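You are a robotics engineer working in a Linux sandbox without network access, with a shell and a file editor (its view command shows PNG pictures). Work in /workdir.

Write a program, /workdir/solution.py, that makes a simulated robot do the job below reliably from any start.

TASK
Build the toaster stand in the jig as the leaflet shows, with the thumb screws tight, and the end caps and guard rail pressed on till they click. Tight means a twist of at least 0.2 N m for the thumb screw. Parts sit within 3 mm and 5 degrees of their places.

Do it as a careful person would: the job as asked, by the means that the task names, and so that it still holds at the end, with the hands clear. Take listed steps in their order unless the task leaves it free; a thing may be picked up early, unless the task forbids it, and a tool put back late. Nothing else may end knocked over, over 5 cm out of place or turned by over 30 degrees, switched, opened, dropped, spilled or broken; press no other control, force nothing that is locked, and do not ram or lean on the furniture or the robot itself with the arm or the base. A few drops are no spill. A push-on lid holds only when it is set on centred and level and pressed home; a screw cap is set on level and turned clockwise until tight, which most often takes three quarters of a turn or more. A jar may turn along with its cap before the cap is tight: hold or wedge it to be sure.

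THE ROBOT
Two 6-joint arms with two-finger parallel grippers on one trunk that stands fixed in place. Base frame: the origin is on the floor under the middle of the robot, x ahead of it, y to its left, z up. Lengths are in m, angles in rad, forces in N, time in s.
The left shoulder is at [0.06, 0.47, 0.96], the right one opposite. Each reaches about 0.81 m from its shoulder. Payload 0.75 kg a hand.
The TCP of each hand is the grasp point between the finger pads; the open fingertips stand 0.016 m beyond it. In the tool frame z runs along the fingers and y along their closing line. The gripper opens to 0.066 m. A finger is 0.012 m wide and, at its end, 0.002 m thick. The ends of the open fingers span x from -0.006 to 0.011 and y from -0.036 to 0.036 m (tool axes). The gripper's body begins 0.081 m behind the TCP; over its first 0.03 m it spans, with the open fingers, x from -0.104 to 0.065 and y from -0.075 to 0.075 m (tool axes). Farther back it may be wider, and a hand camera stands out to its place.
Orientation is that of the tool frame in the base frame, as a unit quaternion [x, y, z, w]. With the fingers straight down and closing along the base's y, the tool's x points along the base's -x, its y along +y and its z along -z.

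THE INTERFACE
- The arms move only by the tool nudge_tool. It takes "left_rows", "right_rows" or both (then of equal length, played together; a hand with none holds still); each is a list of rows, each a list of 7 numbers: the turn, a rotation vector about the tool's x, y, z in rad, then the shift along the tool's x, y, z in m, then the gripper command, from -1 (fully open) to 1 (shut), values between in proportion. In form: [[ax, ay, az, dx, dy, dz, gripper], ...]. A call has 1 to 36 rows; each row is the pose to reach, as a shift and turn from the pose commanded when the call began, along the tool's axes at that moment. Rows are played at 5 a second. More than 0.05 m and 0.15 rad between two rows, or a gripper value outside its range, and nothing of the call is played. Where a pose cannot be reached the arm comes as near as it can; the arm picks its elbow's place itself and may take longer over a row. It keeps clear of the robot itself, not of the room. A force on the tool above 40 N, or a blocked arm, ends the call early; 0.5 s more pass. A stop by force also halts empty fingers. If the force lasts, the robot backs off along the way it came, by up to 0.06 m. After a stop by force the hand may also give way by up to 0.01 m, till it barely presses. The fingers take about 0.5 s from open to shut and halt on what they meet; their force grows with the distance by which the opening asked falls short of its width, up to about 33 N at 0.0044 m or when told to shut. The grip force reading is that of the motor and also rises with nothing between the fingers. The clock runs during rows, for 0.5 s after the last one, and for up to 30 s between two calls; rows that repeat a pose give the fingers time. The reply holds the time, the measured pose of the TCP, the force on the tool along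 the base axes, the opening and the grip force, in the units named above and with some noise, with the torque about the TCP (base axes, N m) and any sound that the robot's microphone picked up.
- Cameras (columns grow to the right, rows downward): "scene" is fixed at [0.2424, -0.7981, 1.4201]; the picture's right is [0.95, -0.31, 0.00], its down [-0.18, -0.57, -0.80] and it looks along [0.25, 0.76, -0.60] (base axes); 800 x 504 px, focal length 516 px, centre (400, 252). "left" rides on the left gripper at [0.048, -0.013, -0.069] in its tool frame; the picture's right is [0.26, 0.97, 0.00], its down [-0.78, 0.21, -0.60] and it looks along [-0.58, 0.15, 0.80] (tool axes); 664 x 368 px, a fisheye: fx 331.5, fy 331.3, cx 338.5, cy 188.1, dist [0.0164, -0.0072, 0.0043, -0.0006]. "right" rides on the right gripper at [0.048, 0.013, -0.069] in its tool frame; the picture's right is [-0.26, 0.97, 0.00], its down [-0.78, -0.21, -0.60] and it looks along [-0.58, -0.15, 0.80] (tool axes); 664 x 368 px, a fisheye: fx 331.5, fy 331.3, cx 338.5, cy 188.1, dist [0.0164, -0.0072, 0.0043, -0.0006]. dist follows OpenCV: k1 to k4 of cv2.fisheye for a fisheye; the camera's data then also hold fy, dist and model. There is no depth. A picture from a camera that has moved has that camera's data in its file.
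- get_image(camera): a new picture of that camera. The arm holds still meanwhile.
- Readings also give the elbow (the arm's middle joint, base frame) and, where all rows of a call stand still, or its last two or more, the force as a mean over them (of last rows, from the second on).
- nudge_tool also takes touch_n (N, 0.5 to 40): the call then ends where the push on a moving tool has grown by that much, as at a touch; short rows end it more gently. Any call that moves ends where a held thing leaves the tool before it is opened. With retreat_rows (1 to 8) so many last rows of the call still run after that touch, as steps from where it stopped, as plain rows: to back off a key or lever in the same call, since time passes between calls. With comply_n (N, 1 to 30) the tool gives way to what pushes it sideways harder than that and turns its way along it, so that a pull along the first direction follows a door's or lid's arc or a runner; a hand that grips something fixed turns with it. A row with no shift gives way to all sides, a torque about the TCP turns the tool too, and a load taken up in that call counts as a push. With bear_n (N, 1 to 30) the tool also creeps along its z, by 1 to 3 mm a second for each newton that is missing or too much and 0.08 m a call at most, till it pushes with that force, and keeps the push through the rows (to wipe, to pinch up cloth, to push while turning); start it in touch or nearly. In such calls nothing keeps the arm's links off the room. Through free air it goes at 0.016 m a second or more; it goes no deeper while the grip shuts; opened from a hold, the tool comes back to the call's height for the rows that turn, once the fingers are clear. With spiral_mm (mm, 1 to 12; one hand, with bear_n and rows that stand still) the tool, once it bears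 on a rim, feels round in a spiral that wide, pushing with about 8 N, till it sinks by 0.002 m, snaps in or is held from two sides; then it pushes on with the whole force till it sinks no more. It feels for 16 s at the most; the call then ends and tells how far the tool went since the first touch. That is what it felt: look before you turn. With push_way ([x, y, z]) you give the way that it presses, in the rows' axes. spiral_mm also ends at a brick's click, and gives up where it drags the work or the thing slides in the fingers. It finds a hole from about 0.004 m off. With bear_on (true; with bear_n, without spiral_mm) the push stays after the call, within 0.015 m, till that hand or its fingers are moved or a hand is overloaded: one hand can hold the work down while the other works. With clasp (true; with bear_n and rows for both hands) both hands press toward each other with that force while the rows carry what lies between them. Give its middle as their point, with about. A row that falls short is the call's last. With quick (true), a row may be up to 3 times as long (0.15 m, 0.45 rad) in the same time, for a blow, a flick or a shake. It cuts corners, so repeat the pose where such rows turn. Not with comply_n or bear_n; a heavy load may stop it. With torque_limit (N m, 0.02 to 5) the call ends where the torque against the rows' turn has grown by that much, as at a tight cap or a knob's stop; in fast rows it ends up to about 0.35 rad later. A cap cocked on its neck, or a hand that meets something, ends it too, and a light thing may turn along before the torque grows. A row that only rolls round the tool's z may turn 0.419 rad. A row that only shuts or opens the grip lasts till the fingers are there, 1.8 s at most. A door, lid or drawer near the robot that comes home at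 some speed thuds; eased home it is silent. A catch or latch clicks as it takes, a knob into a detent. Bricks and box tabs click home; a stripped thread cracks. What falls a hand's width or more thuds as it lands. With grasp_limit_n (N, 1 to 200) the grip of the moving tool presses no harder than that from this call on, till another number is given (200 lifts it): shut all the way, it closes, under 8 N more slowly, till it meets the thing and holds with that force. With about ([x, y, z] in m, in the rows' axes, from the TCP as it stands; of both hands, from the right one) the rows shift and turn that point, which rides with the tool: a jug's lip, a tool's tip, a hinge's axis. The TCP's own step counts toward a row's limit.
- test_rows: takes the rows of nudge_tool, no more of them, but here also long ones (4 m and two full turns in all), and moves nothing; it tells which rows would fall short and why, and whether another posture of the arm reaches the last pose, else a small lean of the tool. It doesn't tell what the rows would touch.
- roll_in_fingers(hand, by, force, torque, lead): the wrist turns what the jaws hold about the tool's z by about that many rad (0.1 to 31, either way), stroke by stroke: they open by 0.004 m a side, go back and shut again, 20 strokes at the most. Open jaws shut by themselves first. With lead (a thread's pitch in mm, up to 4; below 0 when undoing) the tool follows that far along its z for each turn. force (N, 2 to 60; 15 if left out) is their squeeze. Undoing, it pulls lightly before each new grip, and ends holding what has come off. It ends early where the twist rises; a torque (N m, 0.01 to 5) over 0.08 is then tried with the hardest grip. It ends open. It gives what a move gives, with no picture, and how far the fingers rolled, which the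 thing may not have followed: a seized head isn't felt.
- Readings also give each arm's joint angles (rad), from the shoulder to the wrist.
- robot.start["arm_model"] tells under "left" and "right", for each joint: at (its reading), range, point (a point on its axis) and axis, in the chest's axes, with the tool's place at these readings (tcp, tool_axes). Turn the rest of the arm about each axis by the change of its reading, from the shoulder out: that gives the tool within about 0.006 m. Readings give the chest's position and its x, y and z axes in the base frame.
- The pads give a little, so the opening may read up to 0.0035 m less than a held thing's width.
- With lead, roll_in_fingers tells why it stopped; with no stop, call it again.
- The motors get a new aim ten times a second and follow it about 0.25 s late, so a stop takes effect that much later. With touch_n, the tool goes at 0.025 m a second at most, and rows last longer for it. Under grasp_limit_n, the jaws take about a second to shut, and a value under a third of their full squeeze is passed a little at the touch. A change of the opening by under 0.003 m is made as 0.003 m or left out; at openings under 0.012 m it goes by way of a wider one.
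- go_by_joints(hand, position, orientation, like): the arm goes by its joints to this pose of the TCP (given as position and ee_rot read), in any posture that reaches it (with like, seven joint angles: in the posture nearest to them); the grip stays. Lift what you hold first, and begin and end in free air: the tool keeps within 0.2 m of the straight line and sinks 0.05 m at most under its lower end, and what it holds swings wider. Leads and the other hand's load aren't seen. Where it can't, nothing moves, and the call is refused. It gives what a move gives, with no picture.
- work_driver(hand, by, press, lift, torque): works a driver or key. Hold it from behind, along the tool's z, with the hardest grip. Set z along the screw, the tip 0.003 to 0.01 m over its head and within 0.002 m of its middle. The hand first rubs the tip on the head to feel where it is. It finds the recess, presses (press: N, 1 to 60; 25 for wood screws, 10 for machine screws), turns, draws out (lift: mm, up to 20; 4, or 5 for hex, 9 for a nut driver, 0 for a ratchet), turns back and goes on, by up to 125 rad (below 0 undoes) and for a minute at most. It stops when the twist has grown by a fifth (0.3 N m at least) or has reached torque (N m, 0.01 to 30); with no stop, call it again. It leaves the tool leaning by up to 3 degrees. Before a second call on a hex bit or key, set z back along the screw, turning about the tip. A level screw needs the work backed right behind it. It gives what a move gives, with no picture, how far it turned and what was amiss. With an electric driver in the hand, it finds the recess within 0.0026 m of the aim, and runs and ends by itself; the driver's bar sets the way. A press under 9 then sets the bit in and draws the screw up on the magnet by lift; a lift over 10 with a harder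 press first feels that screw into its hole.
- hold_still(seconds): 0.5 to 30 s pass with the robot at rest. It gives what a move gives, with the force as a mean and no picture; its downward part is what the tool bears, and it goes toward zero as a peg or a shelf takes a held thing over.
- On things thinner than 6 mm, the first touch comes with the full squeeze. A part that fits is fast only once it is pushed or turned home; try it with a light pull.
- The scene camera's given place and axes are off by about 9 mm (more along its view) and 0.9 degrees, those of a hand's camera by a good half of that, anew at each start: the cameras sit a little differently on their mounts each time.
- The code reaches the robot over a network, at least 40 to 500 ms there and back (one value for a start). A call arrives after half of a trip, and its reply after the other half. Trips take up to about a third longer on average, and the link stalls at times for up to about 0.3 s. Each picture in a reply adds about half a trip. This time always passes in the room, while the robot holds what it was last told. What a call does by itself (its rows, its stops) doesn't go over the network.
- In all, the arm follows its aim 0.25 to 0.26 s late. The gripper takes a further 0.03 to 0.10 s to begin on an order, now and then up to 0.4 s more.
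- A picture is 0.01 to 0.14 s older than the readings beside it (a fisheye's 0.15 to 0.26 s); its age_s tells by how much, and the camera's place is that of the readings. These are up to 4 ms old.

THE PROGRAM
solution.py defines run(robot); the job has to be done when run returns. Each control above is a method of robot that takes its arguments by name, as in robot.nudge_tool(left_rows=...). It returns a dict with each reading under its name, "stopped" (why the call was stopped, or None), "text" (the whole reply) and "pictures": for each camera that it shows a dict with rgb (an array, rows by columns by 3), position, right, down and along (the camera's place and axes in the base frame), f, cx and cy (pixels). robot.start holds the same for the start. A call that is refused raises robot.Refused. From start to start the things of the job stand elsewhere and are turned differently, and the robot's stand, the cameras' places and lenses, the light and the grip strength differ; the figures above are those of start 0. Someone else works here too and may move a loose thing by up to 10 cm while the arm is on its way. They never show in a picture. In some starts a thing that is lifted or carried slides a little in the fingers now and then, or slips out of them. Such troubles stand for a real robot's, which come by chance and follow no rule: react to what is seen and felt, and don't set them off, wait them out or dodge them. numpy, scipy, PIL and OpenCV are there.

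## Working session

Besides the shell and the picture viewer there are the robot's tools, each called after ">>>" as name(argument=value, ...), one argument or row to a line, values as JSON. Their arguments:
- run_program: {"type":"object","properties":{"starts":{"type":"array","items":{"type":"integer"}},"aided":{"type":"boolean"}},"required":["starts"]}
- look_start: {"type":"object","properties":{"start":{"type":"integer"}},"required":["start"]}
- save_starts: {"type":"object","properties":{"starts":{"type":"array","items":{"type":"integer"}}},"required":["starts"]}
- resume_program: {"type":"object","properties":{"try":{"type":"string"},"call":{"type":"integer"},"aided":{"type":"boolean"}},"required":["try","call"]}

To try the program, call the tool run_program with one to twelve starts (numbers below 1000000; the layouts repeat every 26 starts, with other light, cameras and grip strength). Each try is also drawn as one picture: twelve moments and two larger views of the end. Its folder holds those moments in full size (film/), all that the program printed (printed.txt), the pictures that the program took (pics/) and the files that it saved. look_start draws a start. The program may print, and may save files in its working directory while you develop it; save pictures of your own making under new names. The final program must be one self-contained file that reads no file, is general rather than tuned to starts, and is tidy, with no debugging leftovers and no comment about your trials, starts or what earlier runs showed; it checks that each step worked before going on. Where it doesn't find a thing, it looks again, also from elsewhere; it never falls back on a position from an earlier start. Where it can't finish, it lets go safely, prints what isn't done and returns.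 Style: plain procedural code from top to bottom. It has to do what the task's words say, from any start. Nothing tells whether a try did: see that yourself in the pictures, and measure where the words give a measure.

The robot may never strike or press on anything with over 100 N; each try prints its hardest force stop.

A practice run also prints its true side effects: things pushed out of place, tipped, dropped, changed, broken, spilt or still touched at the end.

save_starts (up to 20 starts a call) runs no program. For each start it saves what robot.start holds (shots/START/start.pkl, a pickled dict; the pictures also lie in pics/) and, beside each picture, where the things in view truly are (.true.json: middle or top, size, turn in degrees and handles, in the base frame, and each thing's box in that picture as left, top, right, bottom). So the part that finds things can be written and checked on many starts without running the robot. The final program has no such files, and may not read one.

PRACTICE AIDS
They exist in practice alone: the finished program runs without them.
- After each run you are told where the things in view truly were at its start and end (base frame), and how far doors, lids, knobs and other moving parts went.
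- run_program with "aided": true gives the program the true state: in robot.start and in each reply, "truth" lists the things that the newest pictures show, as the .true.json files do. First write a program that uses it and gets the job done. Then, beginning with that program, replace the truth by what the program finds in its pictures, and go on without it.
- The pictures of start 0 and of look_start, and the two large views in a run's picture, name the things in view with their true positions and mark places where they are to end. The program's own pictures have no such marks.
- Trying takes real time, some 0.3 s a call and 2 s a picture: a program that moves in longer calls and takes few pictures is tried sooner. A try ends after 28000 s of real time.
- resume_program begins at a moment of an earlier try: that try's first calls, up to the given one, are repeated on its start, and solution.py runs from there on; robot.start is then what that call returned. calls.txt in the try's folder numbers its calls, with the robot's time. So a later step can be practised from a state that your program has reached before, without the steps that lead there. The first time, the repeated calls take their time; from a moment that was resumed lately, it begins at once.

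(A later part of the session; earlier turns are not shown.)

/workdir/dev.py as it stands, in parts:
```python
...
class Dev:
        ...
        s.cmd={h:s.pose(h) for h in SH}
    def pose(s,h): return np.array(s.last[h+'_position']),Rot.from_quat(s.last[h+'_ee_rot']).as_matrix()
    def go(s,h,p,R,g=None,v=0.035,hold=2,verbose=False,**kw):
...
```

```bash
cd /workdir; mkdir -p src; cat > src/a_base.py <<'E'
import os

os.environ.setdefault("OPENBLAS_NUM_THREADS", "1")

from types import SimpleNamespace as Record

import cv2
import numpy as np
from scipy.spatial.transform import Rotation

cv2.setNumThreads(1)

MM = 0.001
DEG = np.pi / 180
HANDS = ("left", "right")
X, Y, Z = np.eye(3)
RANDOM = np.random.default_rng(0)


# ---------------------------------------------------------------- poses

def unit(v):
    v = np.asarray(v, float)
    return v / np.maximum(np.linalg.norm(v, axis=-1, keepdims=True), 1e-12)


def norm(v):
    return float(np.linalg.norm(v))


def skew(v):
    return np.array([[0, -v[2], v[1]], [v[2], 0, -v[0]], [-v[1], v[0], 0.0]])


def turn(rotvec):
    return cv2.Rodrigues(np.asarray(rotvec, float))[0]


def rotvec_of(R):
    return Rotation.from_matrix(R).as_rotvec()


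def pose(p=(0, 0, 0), R=None):
    T = np.eye(4)
    T[:3, 3] = p
    if R is not None:
        T[:3, :3] = R
    return T


def inverse(T):
    return pose(-T[:3, :3].T @ T[:3, 3], T[:3, :3].T)


def carry(T, points):
    return np.asarray(points, float) @ T[:3, :3].T + T[:3, 3]


def shifted(T, shift):
    return pose(T[:3, 3] + shift, T[:3, :3])


def turned(T, rotvec, about=None):
    """T turned in the base frame about a point, by default its own origin."""
    about = T[:3, 3] if about is None else np.asarray(about)
    R = turn(rotvec)
    return pose(about + R @ (T[:3, 3] - about), R @ T[:3, :3])


def moved(T, step):
    """T after a step: a turn about its origin and a shift, in the base frame."""
    return pose(T[:3, 3] + step[3:], turn(step[:3]) @ T[:3, :3])


def step_between(A, B):
    return np.concatenate([rotvec_of(B[:3, :3] @ A[:3, :3].T), B[:3, 3] - A[:3, 3]])


def step_at(source, target):
    """Matrix that restates a small step about one point as a step about another."""
    M = np.eye(6)
    M[3:, :3] = -skew(np.asarray(target) - source)
    return M


def both(R):
    M = np.zeros((6, 6))
    M[:3, :3] = M[3:, 3:] = R
    return M


def yaw_of(T):
    return float(np.arctan2(T[1, 0], T[0, 0]))


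def axes_from(z, y):
    """Axes with this z, and with y as near to the given one as it can be."""
    z = unit(z)
    x = unit(np.cross(y, z))
    return np.column_stack([x, np.cross(z, x), z])


def any_axes(z):
    return axes_from(z, Y if abs(unit(z)[1]) < 0.9 else X)


# ---------------------------------------------------------------- shapes (sizes in mm)

def loft(bottom, top, tone):
    """Convex piece between two outlines with the same number of corners."""
    n = len(bottom)
    corners = np.vstack([bottom, top]).astype(float) * MM
    faces = [list(range(n)), list(range(n, 2 * n))]
    faces += [[i, (i + 1) % n, n + (i + 1) % n, n + i] for i in range(n)]
    middle = corners.mean(0)
    planes = []
    for face in faces:
        c = corners[face] - corners[face].mean(0)
        normal = unit(np.cross(c, np.roll(c, -1, 0)).sum(0))
        normal *= np.sign(normal @ (corners[face].mean(0) - middle))
        planes.append([*normal, (corners[face] @ normal).mean()])
    planes = np.array(planes)
    edges = []
    for i in range(n):
        j = (i + 1) % n
        edges += [(i, j, 0, 2 + i), (n + i, n + j, 1, 2 + i), (i, n + i, 2 + (i - 1) % n, 2 + i)]
    lines = [(corners[a], corners[b], planes[f, :3], planes[g, :3]) for a, b, f, g in edges]
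    return Record(corners=corners, planes=planes, lines=lines, tone=tone)


def oblong(x, y, half_x, half_y, z):
    return [(x + a * half_x, y + b * half_y, z) for a, b in ((-1, -1), (1, -1), (1, 1), (-1, 1))]


def box(x, y, half_x, half_y, low, high, tone):
    return loft(oblong(x, y, half_x, half_y, low), oblong(x, y, half_x, half_y, high), tone)


def circle(centre, radius, axis=Z, n=20):
    a = np.arange(n) * 2 * np.pi / n
    return np.asarray(centre) + radius * np.column_stack([np.cos(a), np.sin(a), 0 * a]) @ any_axes(axis).T


def rod(a, b, radius, tone, end_radius=None, n=20):
    axis = np.subtract(b, a)
    return loft(circle(a, radius, axis, n), circle(b, end_radius or radius, axis, n), tone)


def mark(outline, normal=Z):
    """Outline drawn on a face, such as the rim of a hole."""
    c = np.asarray(outline, float) * MM
    lines = [(a, b, normal, normal) for a, b in zip(c, np.roll(c, -1, 0))]
    return Record(corners=c, planes=None, lines=lines, tone="mark")


TONES = ("mark", "dark", "orange", "teal", "brass", "white", "steel", "wood", "plain")


def shape(pieces, pitch=1.0, shown=None):
    """Points along the edges of the pieces, and the planes that bound them."""
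    solids = [p for p in pieces if p.planes is not None]
    rows = []
    for piece in pieces:
        own = []
        for a, b, left, right in piece.lines if piece.tone != "plain" else []:
            n = max(1, int(norm(b - a) / (pitch * MM) + 0.4))
            at = a + (np.arange(n)[:, None] + 0.5) / n * (b - a)
            rest = [*unit(b - a), *left, *right, norm(b - a) / n, TONES.index(piece.tone)]
            own.append(np.hstack([at, np.tile(rest, (n, 1))]))
        if own:
            own = np.vstack(own)
            for other in solids:
                if other is not piece and piece.planes is not None:
                    inside = (own[:, :3] @ other.planes[:, :3].T < other.planes[:, 3] - 0.02 * MM).all(1)
                    own = own[~inside]
            rows.append(own)
    rows = np.vstack(rows) if rows else np.zeros((0, 14))
    planes = np.zeros((len(solids), 12, 4))
    for i, piece in enumerate(solids):
        sides = len(piece.planes) - 2
        kept = [0, 1] + [2 + k * sides // 10 for k in range(10)]
        planes[i] = piece.planes[kept]
    middles = np.array([p.corners.mean(0) for p in solids])
    radii = np.array([np.linalg.norm(p.corners - m, axis=1).max() for p, m in zip(solids, middles)])
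    corners = np.vstack([p.corners for p in solids])
    return Record(points=rows[:, :3], tangents=rows[:, 3:6], left=rows[:, 6:9], right=rows[:, 9:12],
                  pitch=rows[:, 12], tone=rows[:, 13].astype(int), rank=(np.arange(len(rows)) * 0.618034) % 1,
                  planes=planes, middles=middles, radii=radii, corners=corners, solids=solids)


def placed_planes(form, T):
    normals = form.planes[..., :3] @ T[:3, :3].T
    return np.concatenate([normals, form.planes[..., 3:] + (normals @ T[:3, 3])[..., None]], -1)


def gather(placed):
    """The convex pieces of several placed shapes in one record."""
    if not placed:
        return Record(planes=np.zeros((0, 12, 4)), middles=np.zeros((0, 3)), radii=np.zeros(0))
    return Record(planes=np.concatenate([placed_planes(f, T) for f, T in placed]),
                  middles=np.vstack([carry(T, f.middles) for f, T in placed]),
                  radii=np.concatenate([f.radii for f, _ in placed]))


def hidden(eye, points, pieces, margin):
    """Which points lie behind a piece, grown by the margin, as seen from the eye."""
    rays = points - eye
    length = np.linalg.norm(rays, axis=1)
    rays = rays / length[:, None]
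    to = pieces.middles - eye
    along = rays @ to.T
    reach = pieces.radii + max(margin, 0) * 3
    near = ((to ** 2).sum(1) - along ** 2 < reach ** 2) & (along - reach < length[:, None]) & (along > -reach)
    i, k = np.nonzero(near)
    room = (pieces.planes[..., 3] + margin - pieces.planes[..., :3] @ eye)[k]
    rate = np.einsum("nfc,nc->nf", pieces.planes[k, :, :3], rays[i])
    at = room / np.where(np.abs(rate) < 1e-9, 1e-9, rate)
    enter = np.where(rate <= -1e-9, at, 0).max(1)
    leave = np.where(rate > -1e-9, at, 9).min(1)
    out = np.zeros(len(points), bool)
    out[i[(enter < leave) & (enter < length[i] - 0.5 * MM - 2 * max(margin, 0))]] = True
    return out
E
cat > src/c_vision.py <<'E'


# ---------------------------------------------------------------- pictures

def project(view, local):
    """Pixels of points given in the camera's frame."""
    if view.dist is None:
        flat = local[..., :2] / np.maximum(local[..., 2:], 1e-3)
    else:
        r = np.maximum(np.linalg.norm(local[..., :2], axis=-1, keepdims=True), 1e-9)
        angle = np.arctan2(r, local[..., 2:])
        a2 = np.minimum(angle, 1.4) ** 2
        k = view.dist
        flat = local[..., :2] / r * angle * (1 + a2 * (k[0] + a2 * (k[1] + a2 * (k[2] + a2 * k[3]))))
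    return flat * view.focal + view.centre


def pixels_of(view, points):
    return project(view, (np.asarray(points) - view.pose[:3, 3]) @ view.pose[:3, :3])


def rays_of(view, pixels):
    flat = (np.atleast_2d(pixels).astype(float) - view.centre) / view.focal
    if view.dist is None:
        local = unit(np.column_stack([flat, np.ones(len(flat))]))
    else:
        r = np.maximum(np.linalg.norm(flat, axis=1), 1e-9)
        angle, k = r.copy(), view.dist
        for _ in range(4):
            a2 = angle ** 2
            angle = r / (1 + a2 * (k[0] + a2 * (k[1] + a2 * (k[2] + a2 * k[3]))))
        local = np.column_stack([flat * (np.sin(angle) / r)[:, None], np.cos(angle)])
    return local @ view.pose[:3, :3].T


def in_picture(view, pixels, border=3):
    h, w = view.rgb.shape[:2]
    inside = (pixels > border).all(-1) & (pixels[..., 0] < w - 1 - border) & (pixels[..., 1] < h - 1 - border)
    if view.dist is not None:
        inside &= np.linalg.norm((pixels - view.centre) / view.focal, axis=-1) < 1.06
    return inside


def read_at(image, pixels):
    shape_in = pixels.shape[:-1]
    flat = pixels.reshape(-1, 2).astype(np.float32)
    count = len(flat)
    flat = np.vstack([flat, np.zeros((-count % 512 + 512, 2), np.float32)]).reshape(-1, 512, 2)
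    out = cv2.remap(image, flat, None, cv2.INTER_LINEAR, borderMode=cv2.BORDER_REPLICATE)
    return out.reshape(-1, *image.shape[2:])[:count].reshape(*shape_in, *image.shape[2:])


def make_view(camera, picture):
    fisheye = picture.get("model") == "fisheye"
    view = Record(camera=camera, rgb=np.asarray(picture["rgb"]), maps={},
                  focal=np.array([picture["f"], picture.get("fy", picture["f"])], float),
                  centre=np.array([picture["cx"], picture["cy"]], float),
                  dist=np.array(picture["dist"], float) if fisheye else None,
                  pose=pose(picture["position"], axes_from(picture["along"], picture["down"])))
    if not fisheye:
        view.centre -= 0.5
    view.image = cv2.GaussianBlur(view.rgb.astype(np.float32), (0, 0), 0.7)
    return view


def contrast(slope, level):
    """Edge strength from 0 to 1; the same step counts for more in the dark."""
    power = (slope ** 2).mean(-1)
    return power / (power + (0.9 + 0.022 * level) ** 2)


def outline(view, form, T, blockers=None, fingers=None, spacing=3.0, hulls=True):
    """The visible edge points of a placed shape, with their pixels and how these move with it."""
    eye = view.pose[:3, 3]
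    to = form.points - carry(inverse(T), eye)
    distance = np.linalg.norm(to, axis=1)
    left, right = (to * form.left).sum(1) / distance, (to * form.right).sum(1) / distance
    rim = left * right < 0
    sharp = (form.left * form.right).sum(1) < 0.8
    keep = rim | ((left < -0.05) & (right < -0.05) & (sharp | (form.tone == 0)))
    across = np.linalg.norm(np.cross(to, form.tangents), axis=1) / distance
    keep &= form.rank < form.pitch * across / distance * view.focal[0] / spacing
    index = np.nonzero(keep)[0]
    points = carry(T, form.points[index])
    local = (points - eye) @ view.pose[:3, :3]
    pixels = project(view, local)
    keep = in_picture(view, pixels) & (local[:, 2] > 0.01)
    for pieces, margin in ((blockers, -0.15 * MM), (fingers, 0.8 * MM)):
        if pieces is not None and keep.any():
            keep[keep] = ~hidden(eye, points[keep], pieces, margin)
    index, points, local, pixels = index[keep], points[keep], local[keep], pixels[keep]
    slope = np.stack([project(view, local + 1e-5 * axis) - pixels for axis in view.pose[:3, :3]], -1) / 1e-5
    along = unit(np.einsum("nij,nj->ni", slope, form.tangents[index] @ T[:3, :3].T))
    normal = np.column_stack([-along[:, 1], along[:, 0]])
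    outward = np.einsum("nij,nj->ni", slope, (form.left + form.right)[index] @ T[:3, :3].T)
    normal *= np.where((normal * outward).sum(1) < 0, -1, 1)[:, None]
    lever = (points - T[:3, 3])[:, None, :]
    motion = np.concatenate([np.cross(lever, slope), slope], -1)
    return Record(index=index, points=points, pixels=pixels, normal=normal, motion=motion, slope=slope,
                  rate=np.einsum("ni,nij->nj", normal, motion), rim=rim[index], tone=form.tone[index])


def find_edges(view, line, reach):
    """For each point of an outline the few strongest edges across it: their offsets and strengths."""
    offsets = np.arange(-reach - 1, reach + 1.25, 0.5)
    along = np.column_stack([-line.normal[:, 1], line.normal[:, 0]])[:, None]
    at = line.pixels[:, None] + offsets[None, :, None] * line.normal[:, None]
    colours = (read_at(view.image, at) + read_at(view.image, at + along) + read_at(view.image, at - along)) / 3
    slope = colours[:, 2:] - colours[:, :-2]
    size = np.sqrt((slope ** 2).mean(-1))
    strength = contrast(slope, colours[:, 1:-1].mean(-1))
    dark = (line.tone == TONES.index("dark")) & line.rim
    strength *= np.where(dark[:, None] & (slope.sum(-1) < 0), 0.25, 1)
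    before, middle, after = size[:, :-2], size[:, 1:-1], size[:, 2:]
    strength = np.where((middle >= before) & (middle > after), strength[:, 1:-1], 0)
    place = offsets[2:-2] + 0.25 * (before - after) / np.minimum(before - 2 * middle + after, -1e-6)
    best = np.argsort(-strength, 1)[:, :4]
    line.found = np.clip(np.take_along_axis(place, best, 1), -reach - 1, reach + 1)
    line.strength = np.take_along_axis(strength, best, 1)


def pull_of(line, shift, blur):
    """Where the edges near each point draw it, and how firmly."""
    near = line.strength * np.exp(-0.5 * ((line.found - shift[:, None]) / blur) ** 2)
    total = near.sum(1)
    return (near * line.found).sum(1) / np.maximum(total, 1e-9), total / (total + 0.25)


def edge_maps(view, blur):
    """For eight directions, how near each pixel is to an edge that runs that way; 0 on average."""
    if "thin" not in view.maps:
        gx, gy = (cv2.Sobel(view.image, cv2.CV_32F, a, 1 - a, scale=1 / 8) for a in (1, 0))
        xx, yy, xy = (gx * gx).mean(-1), (gy * gy).mean(-1), (gx * gy).mean(-1)
        angle = 0.5 * np.arctan2(2 * xy, xx - yy)
        size = np.sqrt(xx + yy)
        grid = np.stack(np.meshgrid(np.arange(size.shape[1]), np.arange(size.shape[0])), -1).astype(np.float32)
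        way = np.stack([np.cos(angle), np.sin(angle)], -1)
        ridge = np.ones(size.shape, bool)
        for sign in (1, -1):
            ridge &= size >= cv2.remap(size, grid + sign * way, None, cv2.INTER_LINEAR)
        strength = contrast(size[..., None] * 0.7, view.image.mean(-1)) * ridge
        view.maps["thin"] = [(strength * np.cos(angle - k * np.pi / 8) ** 16).astype(np.float32) for k in range(8)]
    if blur not in view.maps:
        layers = []
        for thin in view.maps["thin"]:
            near = np.minimum(cv2.GaussianBlur(thin, (0, 0), blur) * 2.5 * blur, 1)
            layers.append(near - 0.7 * cv2.blur(near, (int(8 * blur + 9),) * 2))
        view.maps[blur] = np.array(layers)
    return view.maps[blur]


def map_score(view, line, pixels, blur):
    maps = edge_maps(view, blur)
    layer = np.round(np.arctan2(line.normal[:, 1], line.normal[:, 0]) / (np.pi / 8)).astype(int) % 8
    u = np.clip(pixels[..., 0] + 0.5, 0, maps.shape[2] - 1).astype(int)
    v = np.clip(pixels[..., 1] + 0.5, 0, maps.shape[1] - 1).astype(int)
    return maps[layer, v, u] @ np.where(line.rim, 1.0, 0.6)


def search(sights, spread, count=1500):
    """The step, drawn from a spread, that lays the outlines best on their pictures' edges.

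    A sight is a view, an outline and the matrix that maps the step to that outline's own step.
    """
    sights = [(view, line, line.motion @ M) for view, line, M in sights if len(line.index)]
    if not sights:
        return np.zeros(len(spread))
    values, vectors = np.linalg.eigh(spread)
    root = vectors * np.sqrt(np.maximum(values, 0))
    moves = [(motion @ root).astype(np.float32) for _, _, motion in sights]
    every = np.concatenate(moves).reshape(-1, len(spread))
    sizes, ways = np.linalg.eigh(every.T @ every / len(every) * 2)
    sizes = np.sqrt(np.maximum(sizes, 1e-9))
    total = sum(len(line.index) for _, line, _ in sights)
    tries = np.vstack([np.zeros(len(spread)), RANDOM.normal(size=(count, len(spread))) * 1.2])
    blurs = [b for b in (8, 4, 2) if b < sizes.max() * 0.7] + [2, 1, 1]
    for blur in blurs:
        score = -0.5 * (tries ** 2).sum(1) * (0.01 * total + 0.3)
        for (view, line, _), move in zip(sights, moves):
            pixels = line.pixels.astype(np.float32) + np.tensordot(tries.astype(np.float32), move, (1, 2))
            score += map_score(view, line, pixels, blur)
        best = tries[np.argsort(-score)[:count // 40]]
        jitter = RANDOM.normal(size=(count // 2, len(spread))) * np.minimum(0.6, 0.6 * blur / sizes) @ ways.T
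        tries = np.vstack([best, best[(RANDOM.random(count // 2) ** 2 * len(best)).astype(int)] + jitter])
    return root @ best[0]
E
cat > geom.py <<'E'
import sys
exec(open('/workdir/src/a_base.py').read()); exec(open('/workdir/src/c_vision.py').read())
G0=dict(sx=102,sy=140,so=14,sm=11,si=8.7,sc=4,pl=12,
 post=8,tr_hi=169,tr_lo=153,tr_w=8,lr_hi=60,lr_lo=44,lr_w=8,tab_x=65,tab_w=7.5,tab_lo=42,tab_hi=45,pin_y=18,pin_r=3,pin_hi=55,pin_tip=61,cp_r=4,cp_hi=175,cp_tip=181,th_x=50,th_r=3.2,
 bh=122,bhr=3.5,
 sw=92,sfloor=2,swall=1.5,pk_hx=8,pk_lo=3,pk_hi=18,pk_d=13,pk_y=50,bu_x=78,bu_y=101,bu_r=6,bu_hi=14,sh_y=140,sh_x=50,sh_r=3.5,sh_rc=4.5,
 ft_x=150,ft_y0=-100,ft_y1=175,ft_t=6,fs_o=14,fs_hi=24,bt_x=80,bt_w=4,bt_y0=-55,bt_y1=55,
 st_x=175,st_y0=-105,st_y1=165,rb_r=6.5,rb_hi=25,rail_r=3,rail_b=12,
 pt_x0=-20,pt_x1=95,pt_y0=-175,pt_y1=175,rk_x0=77,rk_x1=83,rk_y=120,rk_hi=58,rp_lo=45,rp_hi=58,rp_hy=8,rp_x=65,
 )
def shapes(G):
    g=Record(**G);S={}
    P=[box(0,0,125,170,0,g.pl,'steel')]
    for a in(-1,1):
        for b in(-1,1):
            P+=[box(a*g.sx,b*g.sy,g.so,g.so,g.pl,48,'orange'),mark(oblong(a*g.sx,b*g.sy,g.sm,g.sm,48)),mark(oblong(a*g.sx,b*g.sy,g.si,g.si,48-g.sc))][:2]
    S['jig']=shape(P,1.5)
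    P=[box(a*(110-g.post),0,g.post,g.post,0,205,'dark') for a in(-1,1)]
    P+=[box(0,0,111-2*g.post,g.tr_w-.03,g.tr_lo,g.tr_hi,'dark'),box(0,0,111-2*g.post,g.lr_w-.03,g.lr_lo,g.lr_hi,'dark')]
    for a in(-1,0,1):
        P+=[box(a*g.tab_x,(26+g.post)/2,g.tab_w,(26-g.post)/2,g.tab_lo,g.tab_hi,'dark'),rod((a*g.tab_x,g.pin_y,g.tab_hi),(a*g.tab_x,g.pin_y,g.pin_hi),g.pin_r,'steel'),rod((a*g.tab_x,g.pin_y,g.pin_hi),(a*g.tab_x,g.pin_y,g.pin_tip),g.pin_r,'steel',1)]
    P+=[rod((0,0,g.tr_hi),(0,0,g.cp_hi),g.cp_r,'steel'),rod((0,0,g.cp_hi),(0,0,g.cp_tip),g.cp_r,'steel',1.3)]+[mark(circle((a*g.th_x,0,g.tr_hi),g.th_r)) for a in(-1,1)]
    S['frame']=shape(P,1.5)
    S['brace']=shape([box(0,0,129,7.5,-7.5,7.5,'dark')]+[mark(circle((a*g.bh,0,7.5),g.bhr)) for a in(-1,1)],1.5)
    P=[box(0,0,g.sw-.1,167.9,0.1,g.sfloor,'dark')]+[box(a*(g.sw-g.swall/2),0,g.swall/2,168,0,18,'dark') for a in(-1,1)]+[box(0,a*(168-g.swall/2),g.sw-.03,g.swall/2,0,18,'dark') for a in(-1,1)]
    for k in range(-2,3):
        P+=[box(-g.sw-g.pk_d/2,k*g.pk_y,g.pk_d/2,g.pk_hx,g.pk_lo,g.pk_hi,'steel')]
    for a in(-1,1):
        P+=[rod((g.bu_x,a*g.bu_y,g.sfloor),(g.bu_x,a*g.bu_y,g.bu_hi),g.bu_r,'steel')]+[mark(circle((b*g.sh_x,a*g.sh_y,g.sfloor),g.sh_r if b else g.sh_rc)) for b in(-1,0,1)]
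    S['shelf']=shape(P,1.5)
    S['ftray']=shape([box(0,(g.ft_y0+g.ft_y1)/2,g.ft_x,(g.ft_y1-g.ft_y0)/2,0,g.ft_t,'wood')]+[box(a*102,y,g.fs_o,g.fs_o,g.ft_t,g.fs_hi,'wood') for a in(-1,1) for y in(-9,-74)]+[box(a*g.bt_x,98+(g.bt_y0+g.bt_y1)/2,g.bt_w,(g.bt_y1-g.bt_y0)/2,g.ft_t,16.5,'wood') for a in(-1,1)],2)
    S['stray']=shape([box(0,(g.st_y0+g.st_y1)/2,g.st_x,(g.st_y1-g.st_y0)/2,0,g.ft_t,'wood')]+[rod((a*101,143,g.ft_t),(a*101,143,g.rb_hi),g.rb_r,'wood') for a in(-1,1)],2)
    half=[(101,0,0)]+[(101-g.rail_b+g.rail_b*np.cos(t),0,61-g.rail_b+g.rail_b*np.sin(t)) for t in np.linspace(0,np.pi/2,4)]
    path=half+[(-x,y,z) for x,y,z in half[::-1]]
    S['rail']=shape([rod(a,b,g.rail_r,'steel') for a,b in zip(path,path[1:])],1.5)
    P=[box((g.pt_x0+g.pt_x1)/2,(g.pt_y0+g.pt_y1)/2,(g.pt_x1-g.pt_x0)/2,(g.pt_y1-g.pt_y0)/2,0,g.ft_t,'wood'),box((g.rk_x0+g.rk_x1)/2,0,(g.rk_x1-g.rk_x0)/2,g.rk_y,g.ft_t,g.rk_hi,'wood')]
    P+=[box((g.rp_x+g.rk_x0)/2,50*k,(g.rk_x0-g.rp_x)/2,g.rp_hy,g.rp_lo,g.rp_hi,'wood') for k in range(-2,3)]
    S['ptray']=shape(P,2)
    S['cap']=shape([box(0,0,11,11,0,18,'teal')])
    return S
def finger_mask(view):
    g=view.image.max(-1)<85
    return g
def draw(view,lines,out=None,sc=2,gamma=0.7):
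    im=np.ascontiguousarray((255*(view.rgb[:,:,::-1]/255.)**gamma).astype(np.uint8));im=cv2.resize(im,None,fx=sc,fy=sc,interpolation=cv2.INTER_CUBIC)
    for l in lines:
        for u,r in zip(l.pixels,l.rim):
            cv2.circle(im,(int((u[0]+.5)*sc*4-2),int((u[1]+.5)*sc*4-2)),3,(0,255,0) if r else (0,0,255),-1,cv2.LINE_AA,2)
    if out: cv2.imwrite(out,im)
    return im
E
cat > ba0.py <<'E'
from geom import *
import pickle,time
log=pickle.load(open('runs/005_start25/log.pkl','rb'))
S=shapes(G0)
rz=lambda a:turn(Z*a*DEG)
f1=pose((.441,-.408,.749),rz(-3))@pose((0,-.009,0))
B=dict(jig=('jig',pose((.553,-.04,.74))),f1=('frame',f1),f2=('frame',f1@pose((0,-.065,0))),
 ftray=('ftray',pose((.441,-.408,.74),rz(-3))),
 b1=('brace',pose((.449,-.266,.764),rz(-3))),b2=('brace',pose((.447,-.31,.764),rz(-3))),b3=('brace',pose((.444,-.354,.764),rz(-3))),
 shelf=('shelf',pose((.473,.2785,.761),rz(90))),stray=('stray',pose((.473,.272,.74))),rail=('rail',pose((.473,.415,.749))),ptray=('ptray',pose((.311,-.04,.74))))
if __name__=='__main__':
  block=gather([(S[s],T) for s,T in B.values()])
  ims=[]
  for i in map(int,sys.argv[1:]):
    e=log[i];v=make_view(e['cam'],e['pic']);h=e['cam']
    t=time.time()
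    for sig in (1,0.3):
        L=[(outline(v,S[s],T,block,spacing=8),T) for s,T in B.values()]
        c=np.array(e['last'][h+'_position']) if h!='scene' else v.pose[:3,3]
        d=search([(v,l,-step_at(c,T[:3,3])) for l,T in L],np.diag([(2.5*DEG)**2]*3+[.006**2]*3)*sig**2,3000)
        v.pose=moved(v.pose,step_at(c,v.pose[:3,3])@d)
        print(i,d[:3]/DEG,d[3:]/MM,time.time()-t,sum(len(l.index) for l,T in L))
    ims.append(draw(v,[outline(v,S[s],T,block) for s,T in B.values()],sc=1.4))
  cv2.imwrite('v/c.png',np.vstack([np.hstack(ims[i:i+2]) for i in range(0,len(ims),2)]))
E
python3 ba0.py 6 8 16 19 26 34
```

```text
6 [-2.24505671 -3.8076938  -2.07512843] [ 1.2251597   3.08182212 -3.15658467] 0.4082930088043213 1037
6 [ 0.27429881 -0.30264629  0.10748373] [-0.39197267 -0.28702264  0.53800601] 0.5128390789031982 1033
8 [-1.04928122 -4.02831132 -1.84447763] [-0.08795149  3.13543029 -1.05724928] 0.3482668399810791 1077
8 [ 0.14673706 -0.18708623 -0.14518375] [ 0.33295705 -0.23756998  0.04747752] 0.4611966609954834 1128
16 [-4.94629714 -3.19459129 -2.81021543] [ 3.65418854  1.79059483 -2.27998309] 0.34134531021118164 1037
16 [ 0.05456535 -0.11995224  0.08210019] [-0.60055932 -0.68643812  0.00627006] 0.43993449211120605 957
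19 [-1.7916139  -4.43689916 -1.41946161] [-1.69312998  4.26847352  0.84757606] 0.3642003536224365 1169
19 [ 0.13454535  0.13804403 -0.11259293] [ 0.46636183 -0.88707825 -0.16533669] 0.49456119537353516 1163
26 [1.68967807 0.5981678  3.17963734] [ 3.18354532 -0.10528695  3.11117714] 0.33541202545166016 699
26 [-0.02385225  0.14433828 -0.03608258] [ 0.37488773  0.18997504 -0.24356747] 0.39946579933166504 684
34 [1.5733947  0.88197373 3.23347576] [2.11839237 0.90516403 2.58347915] 0.31316232681274414 781
34 [ 0.07115355 -0.17798862  0.07805266] [-0.05993807 -0.22566166 -0.39468269] 0.4110269546508789 784
```

View /workdir/v/c.png

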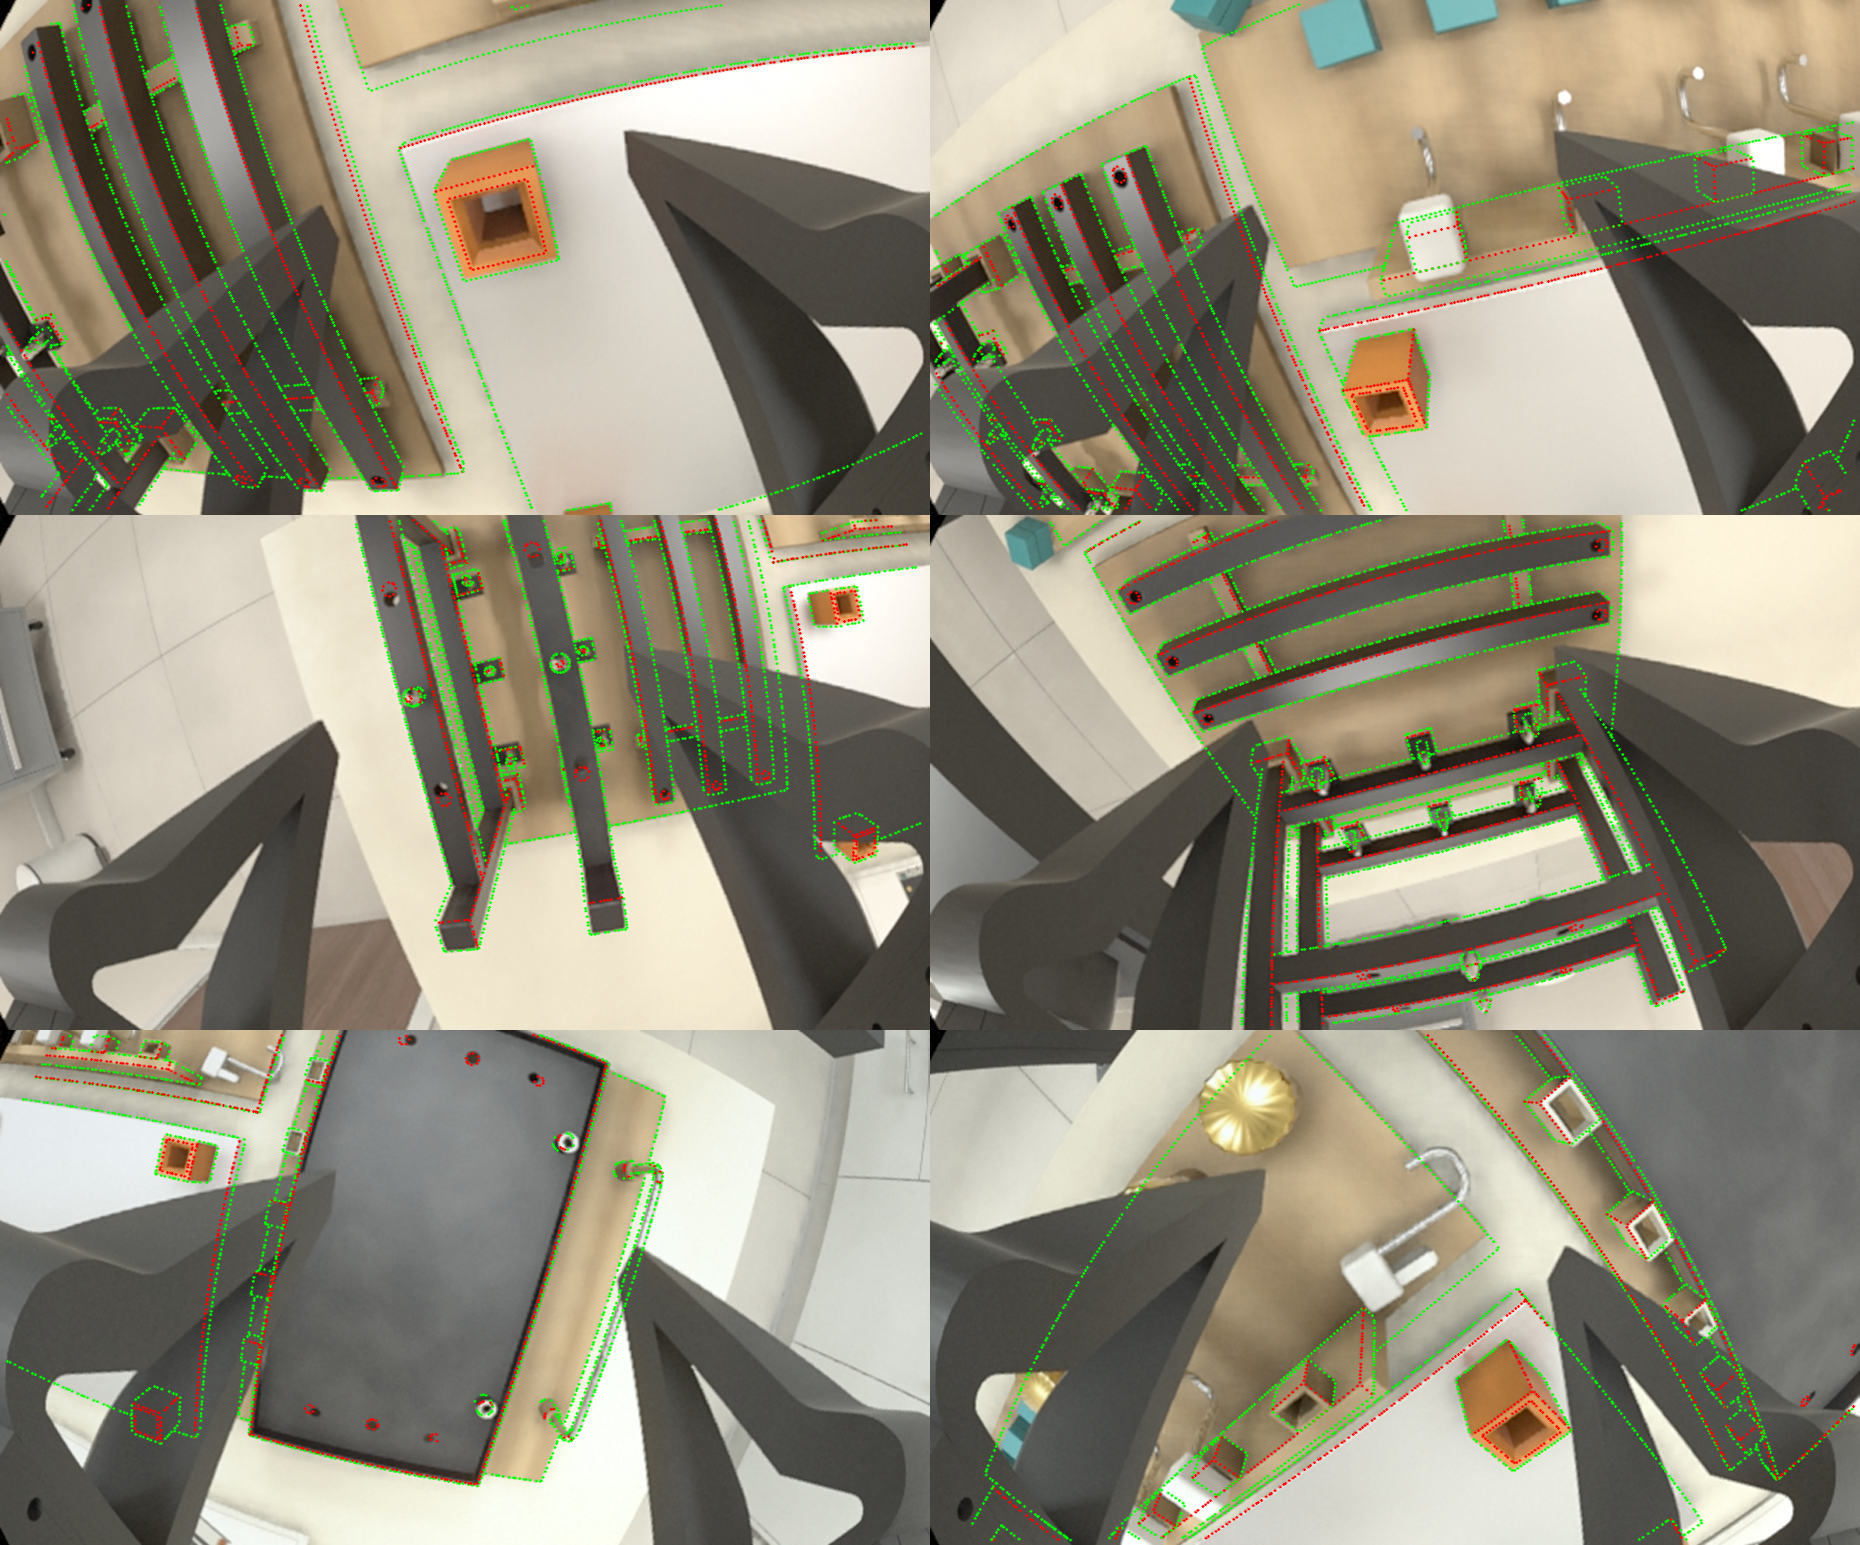

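```bash
cd /workdir; cat > ba1.py <<'E'
from ba0 import *
import os
G=dict(G0); G.update(th_x=46,sh_x=46,ft_y0=-100,ft_y1=168,pt_x0=-25,pt_x1=92,pt_y0=-168,pt_y1=175,rk_y=125,rk_x0=79,rk_x1=85,rp_x=66,bt_w=4,pin_tip=64,pin_hi=58,tr_hi=168,tr_lo=152)
views=[make_view(e['cam'],e['pic']) for e in log[:-1]]
masks={}
for h in HANDS:
    m=np.max([v.image.mean(-1) for v in views if v.camera==h],0)<105
    masks[h]=cv2.dilate(m.astype(np.uint8),np.ones((7,7),np.uint8))>0
B={k:list(v) for k,v in B.items()}
B['ptray2']=['ptray',pose((.309,-.039,.74))]
B0={k:v[1].copy() for k,v in B.items()}
def present(i): return [k for k in B if k!=('ptray2' if i<11 else 'ptray')]
def sub(l,k):
    return Record(**{a:b[k] for a,b in vars(l).items()})
def lines(i,S,block,sp=4):
    v=views[i];out={}
    for k in present(i):
        l=outline(v,S[B[k][0]],B[k][1],block,spacing=sp)
        l=sub(l,~masks[v.camera][l.pixels[:,1].round().astype(int),l.pixels[:,0].round().astype(int)])
        if len(l.index): out[k]=l
    return out
if __name__=='__main__':
  S=shapes(G)
  block=gather([(S[s],T) for k,(s,T) in B.items() if k!='ptray2'])
  for i,v in enumerate(views):
    for sig in (1,0.3):
        L=lines(i,S,block,8);c=np.array(log[i]['last'][v.camera+'_position'])
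        if sig==1:
            pre=np.array([-2,-4,-2,0,0,0] if v.camera=='right' else [1.6,.7,3.2,0,0,0])*DEG
            v.pose=moved(v.pose,step_at(c,v.pose[:3,3])@pre);L=lines(i,S,block,8)
        d=search([(v,l,-step_at(c,B[k][1][:3,3])) for k,l in L.items()],np.diag([(1.5*DEG)**2]*3+[.006**2]*3)*sig**2,3000)
        v.pose=moved(v.pose,step_at(c,v.pose[:3,3])@d)
    v.maps={}
  gk=list(G);bk=list(B);nG=len(gk);nB=len(bk);nV=len(views);n=nG+6*nB+6*nV+8
  Gp=dict(G);intr=np.zeros(8);f0=views[0].focal.copy();c0=views[0].centre.copy()
  for it,blur in enumerate([4,4,3,3,2,2,1.5,1.5,1,1,.8,.8]):
    S=shapes(G);block=gather([(S[s],T) for k,(s,T) in B.items() if k!='ptray2'])
    dS={s:[] for s in S}
    for j,k in enumerate(gk):
        G2=dict(G);G2[k]+=1e-5;S2=shapes(G2)
        for s in S:
            if S2[s].points.shape==S[s].points.shape:
                d=(S2[s].points-S[s].points)/1e-5
                if 1e-6<np.abs(d).max()<.01: dS[s].append((j,d))
    H=np.zeros((n,n));b=np.zeros(n);stat=[]
    for i,v in enumerate(views):
        tw=0;tn=0;te=0
        for k,l in lines(i,S,block).items():
            s,T=B[k];find_edges(v,l,int(blur*2.5)+1);t,w=pull_of(l,np.zeros(len(l.index)),blur)
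            J=np.zeros((len(t),n));o=nG+6*bk.index(k);J[:,o:o+6]=l.rate
            o=nG+6*nB+6*i;J[:,o:o+6]=-l.rate@step_at(v.pose[:3,3],T[:3,3])
            for j,d in dS[s]: J[:,j]=(l.rate[:,3:]*(d[l.index]@T[:3,:3].T)).sum(1)
            o=n-8+4*HANDS.index(v.camera)
            J[:,o:o+2]=l.normal;J[:,o+2]=(l.normal*(l.pixels-v.centre)).sum(1)/331;J[:,o+3]=l.rim*(l.tone==1)
            t=t-J[:,o+3]*intr[o-n+8+3]
            w=w/4;H+=J.T@(J*w[:,None]);b+=J.T@(w*t);tw+=w.sum()*4;tn+=len(w);te+=(w*4*t*t).sum()
        stat.append((tw/max(tn,1),np.sqrt(te/max(tw,1e-9)),tn))
    pr=np.r_[[1/4.**2]*nG,np.concatenate([[1/(.02*DEG)**2]*2+[1/(.4*DEG)**2]+[1/(.0004 if 'tray' not in k else .0004)**2]*2+[1/(.0004 if k not in('jig','ftray','stray','ptray','ptray2') else .00002)**2] for k in bk]),([1/(1*DEG)**2]*3+[1/.005**2]*3)*nV,[1/1.**2]*8]
    r=np.r_[[Gp[k]-G[k] for k in gk],np.concatenate([step_between(B[k][1],B0[k]) for k in bk]),np.zeros(6*nV),-intr]
    d=np.linalg.solve(H+np.diag(pr),b+pr*r)*(1.5 if blur>1 else 1)
    for j,k in enumerate(gk): G[k]+=d[j]
    for j,k in enumerate(bk): B[k][1]=moved(B[k][1],d[nG+6*j:nG+6*j+6])
    intr+=d[-8:]
    for i,v in enumerate(views):
        v.pose=moved(v.pose,d[nG+6*nB+6*i:][:6]);o=4*HANDS.index(v.camera);v.centre=c0+intr[o:o+2];v.focal=f0+intr[o+2]
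    print(it,np.mean(stat,0),intr.round(2),flush=True)
  sd=np.sqrt(np.diag(np.linalg.inv(H+np.diag(pr))))
  print(' '.join(f'{k}={G[k]:.1f}({sd[j]:.1f})' for j,k in enumerate(gk)))
  for k in bk: print(k,(B[k][1][:3,3]*1000).round(1),round(yaw_of(B[k][1])/DEG,2))
  print([(i,round(a,2),round(b,2)) for i,(a,b,c) in enumerate(np.array(stat).tolist())])
  pickle.dump((G,B,[v.pose for v in views],intr),open('ba1.pkl','wb'))
E
time python3 ba1.py
```

```text
0 [7.05845573e-01 1.20699117e+00 1.03918182e+03] [ 0.15  0.58  0.62 -0.45 -2.    1.32  0.21 -0.11]
1 [7.11634603e-01 9.84020670e-01 1.02761364e+03] [ 0.04  0.69  0.13 -0.07 -2.86  1.46 -0.03  0.02]
2 [6.93258617e-01 7.23854160e-01 1.00947727e+03] [-0.14  0.71  0.35 -0.32 -2.09  1.17 -0.   -0.22]
3 [6.94259093e-01 7.00099644e-01 1.01286364e+03] [ 0.08  0.34  0.28 -0.24 -1.94  1.18  0.04 -0.14]
4 [6.61369988e-01 5.80873970e-01 1.01740909e+03] [ 0.17  0.17  0.42 -0.37 -1.21  0.87 -0.11 -0.34]
5 [6.63170270e-01 5.40353578e-01 1.02052273e+03] [ 0.04  0.04  0.35 -0.36 -0.89  0.72 -0.22 -0.29]
6 [6.38575565e-01 5.03424185e-01 1.01934091e+03] [-0.3  -0.1   0.19 -0.3  -0.53  0.6  -0.37 -0.37]
7 [6.40693983e-01 4.77566954e-01 1.02447727e+03] [-0.38 -0.14  0.17 -0.33 -0.5   0.65 -0.29 -0.35]
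8 [6.04114012e-01 4.38215809e-01 1.02045455e+03] [-0.36 -0.12  0.05 -0.23 -0.36  0.66 -0.22 -0.37]
9 [6.05431895e-01 4.23384191e-01 1.02172727e+03] [-0.31 -0.19  0.   -0.22 -0.26  0.61 -0.18 -0.37]
10 [5.79620791e-01 4.00441707e-01 1.02972727e+03] [-0.29 -0.15 -0.05 -0.23 -0.11  0.55 -0.15 -0.37]
11 [5.79981743e-01 3.94487101e-01 1.02977273e+03] [-0.3  -0.11 -0.06 -0.24 -0.02  0.52 -0.16 -0.37]
sx=103.0(0.1) sy=140.5(0.1) so=13.8(0.0) sm=10.2(0.0) si=8.7(4.0) sc=4.0(4.0) pl=11.2(0.1) post=7.3(0.0) tr_hi=170.3(0.2) tr_lo=155.2(0.2) tr_w=7.6(0.1) lr_hi=60.8(0.2) lr_lo=46.5(0.2) lr_w=7.4(0.1) tab_x=60.2(0.1) tab_w=7.7(0.1) tab_lo=45.7(0.2) tab_hi=49.0(0.2) pin_y=20.6(0.2) pin_r=0.6(0.1) pin_hi=60.0(0.5) pin_tip=66.6(0.4) cp_r=3.9(0.1) cp_hi=179.0(0.4) cp_tip=181.4(0.6) th_x=44.9(0.2) th_r=3.3(0.2) bh=120.1(0.1) bhr=3.6(0.1) sw=92.0(0.1) sfloor=4.2(0.2) swall=0.2(0.1) pk_hx=8.6(0.1) pk_lo=3.9(0.2) pk_hi=18.1(0.1) pk_d=12.3(0.1) pk_y=50.1(0.1) bu_x=76.5(0.2) bu_y=98.8(0.2) bu_r=4.9(0.1) bu_hi=17.0(0.3) sh_y=140.0(0.2) sh_x=44.8(0.3) sh_r=3.8(0.2) sh_rc=4.4(0.2) ft_x=149.8(0.1) ft_y0=-103.9(0.3) ft_y1=165.3(0.2) ft_t=7.9(0.1) fs_o=13.8(0.1) fs_hi=28.3(0.2) bt_x=80.1(0.1) bt_w=4.7(0.1) bt_y0=-58.1(0.6) bt_y1=54.7(0.2) st_x=175.4(0.2) st_y0=-106.7(0.3) st_y1=162.6(0.3) rb_r=8.0(0.1) rb_hi=29.4(0.4) rail_r=1.8(0.0) rail_b=12.1(0.3) pt_x0=-23.5(0.3) pt_x1=87.0(0.3) pt_y0=-169.4(0.2) pt_y1=175.4(0.1) rk_x0=77.5(0.3) rk_x1=85.4(0.3) rk_y=125.2(0.1) rk_hi=57.9(0.1) rp_lo=44.5(0.2) rp_hi=58.7(0.1) rp_hy=8.5(0.1) rp_x=65.0(0.3)
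jig [553.4 -39.7 740. ] 0.01
f1 [ 440.6 -417.8  748.6] -3.33
f2 [ 436.9 -482.8  748.6] -3.34
ftray [ 440.9 -408.8  740. ] -3.36
b1 [ 449.4 -266.2  764.1] -3.32
b2 [ 446.8 -310.2  764. ] -3.3
b3 [ 444.3 -354.2  763.8] -3.3
shelf [472.7 278.9 760.6] 89.99
stray [473.1 273.  740. ] -0.04
rail [472.7 415.1 749.2] -0.1
ptray [310.8 -39.3 740. ] -0.28
ptray2 [309.2 -38.5 740. ] -0.16
[(0, 0.0, 0.0), (1, 0.0, 0.0), (2, 0.71, 0.33), (3, 0.69, 0.42), (4, 0.69, 0.35), (5, 0.65, 0.47), (6, 0.65, 0.48), (7, 0.67, 0.42), (8, 0.59, 0.58), (9, 0.6, 0.51), (10, 0.6, 0.5), (11, 0.59, 0.57), (12, 0.55, 0.63), (13, 0.65, 0.53), (14, 0.66, 0.41), (15, 0.68, 0.48), (16, 0.71, 0.43), (17, 0.71, 0.47), (18, 0.71, 0.37), (19, 0.72, 0.34), (20, 0.71, 0.37), (21, 0.7, 0.42), (22, 0.68, 0.41), (23, 0.7, 0.43), (24, 0.67, 0.42), (25, 0.68, 0.49), (26, 0.69, 0.55), (27, 0.69, 0.43), (28, 0.67, 0.48), (29, 0.74, 0.35), (30, 0.72, 0.41), (31, 0.72, 0.37), (32, 0.66, 0.49), (33, 0.71, 0.46), (34, 0.68, 0.45), (35, 0.66, 0.51), (36, 0.65, 0.54), (37, 0.63, 0.53), (38, 0.62, 0.53), (39, 0.69, 0.44), (40, 0.0, 0.0), (41, 0.0, 0.0), (42, 0.0, 0.0), (43, 0.0, 0.0)]
real	2m3.560s
user	2m2.530s
sys	0m0.350s
```

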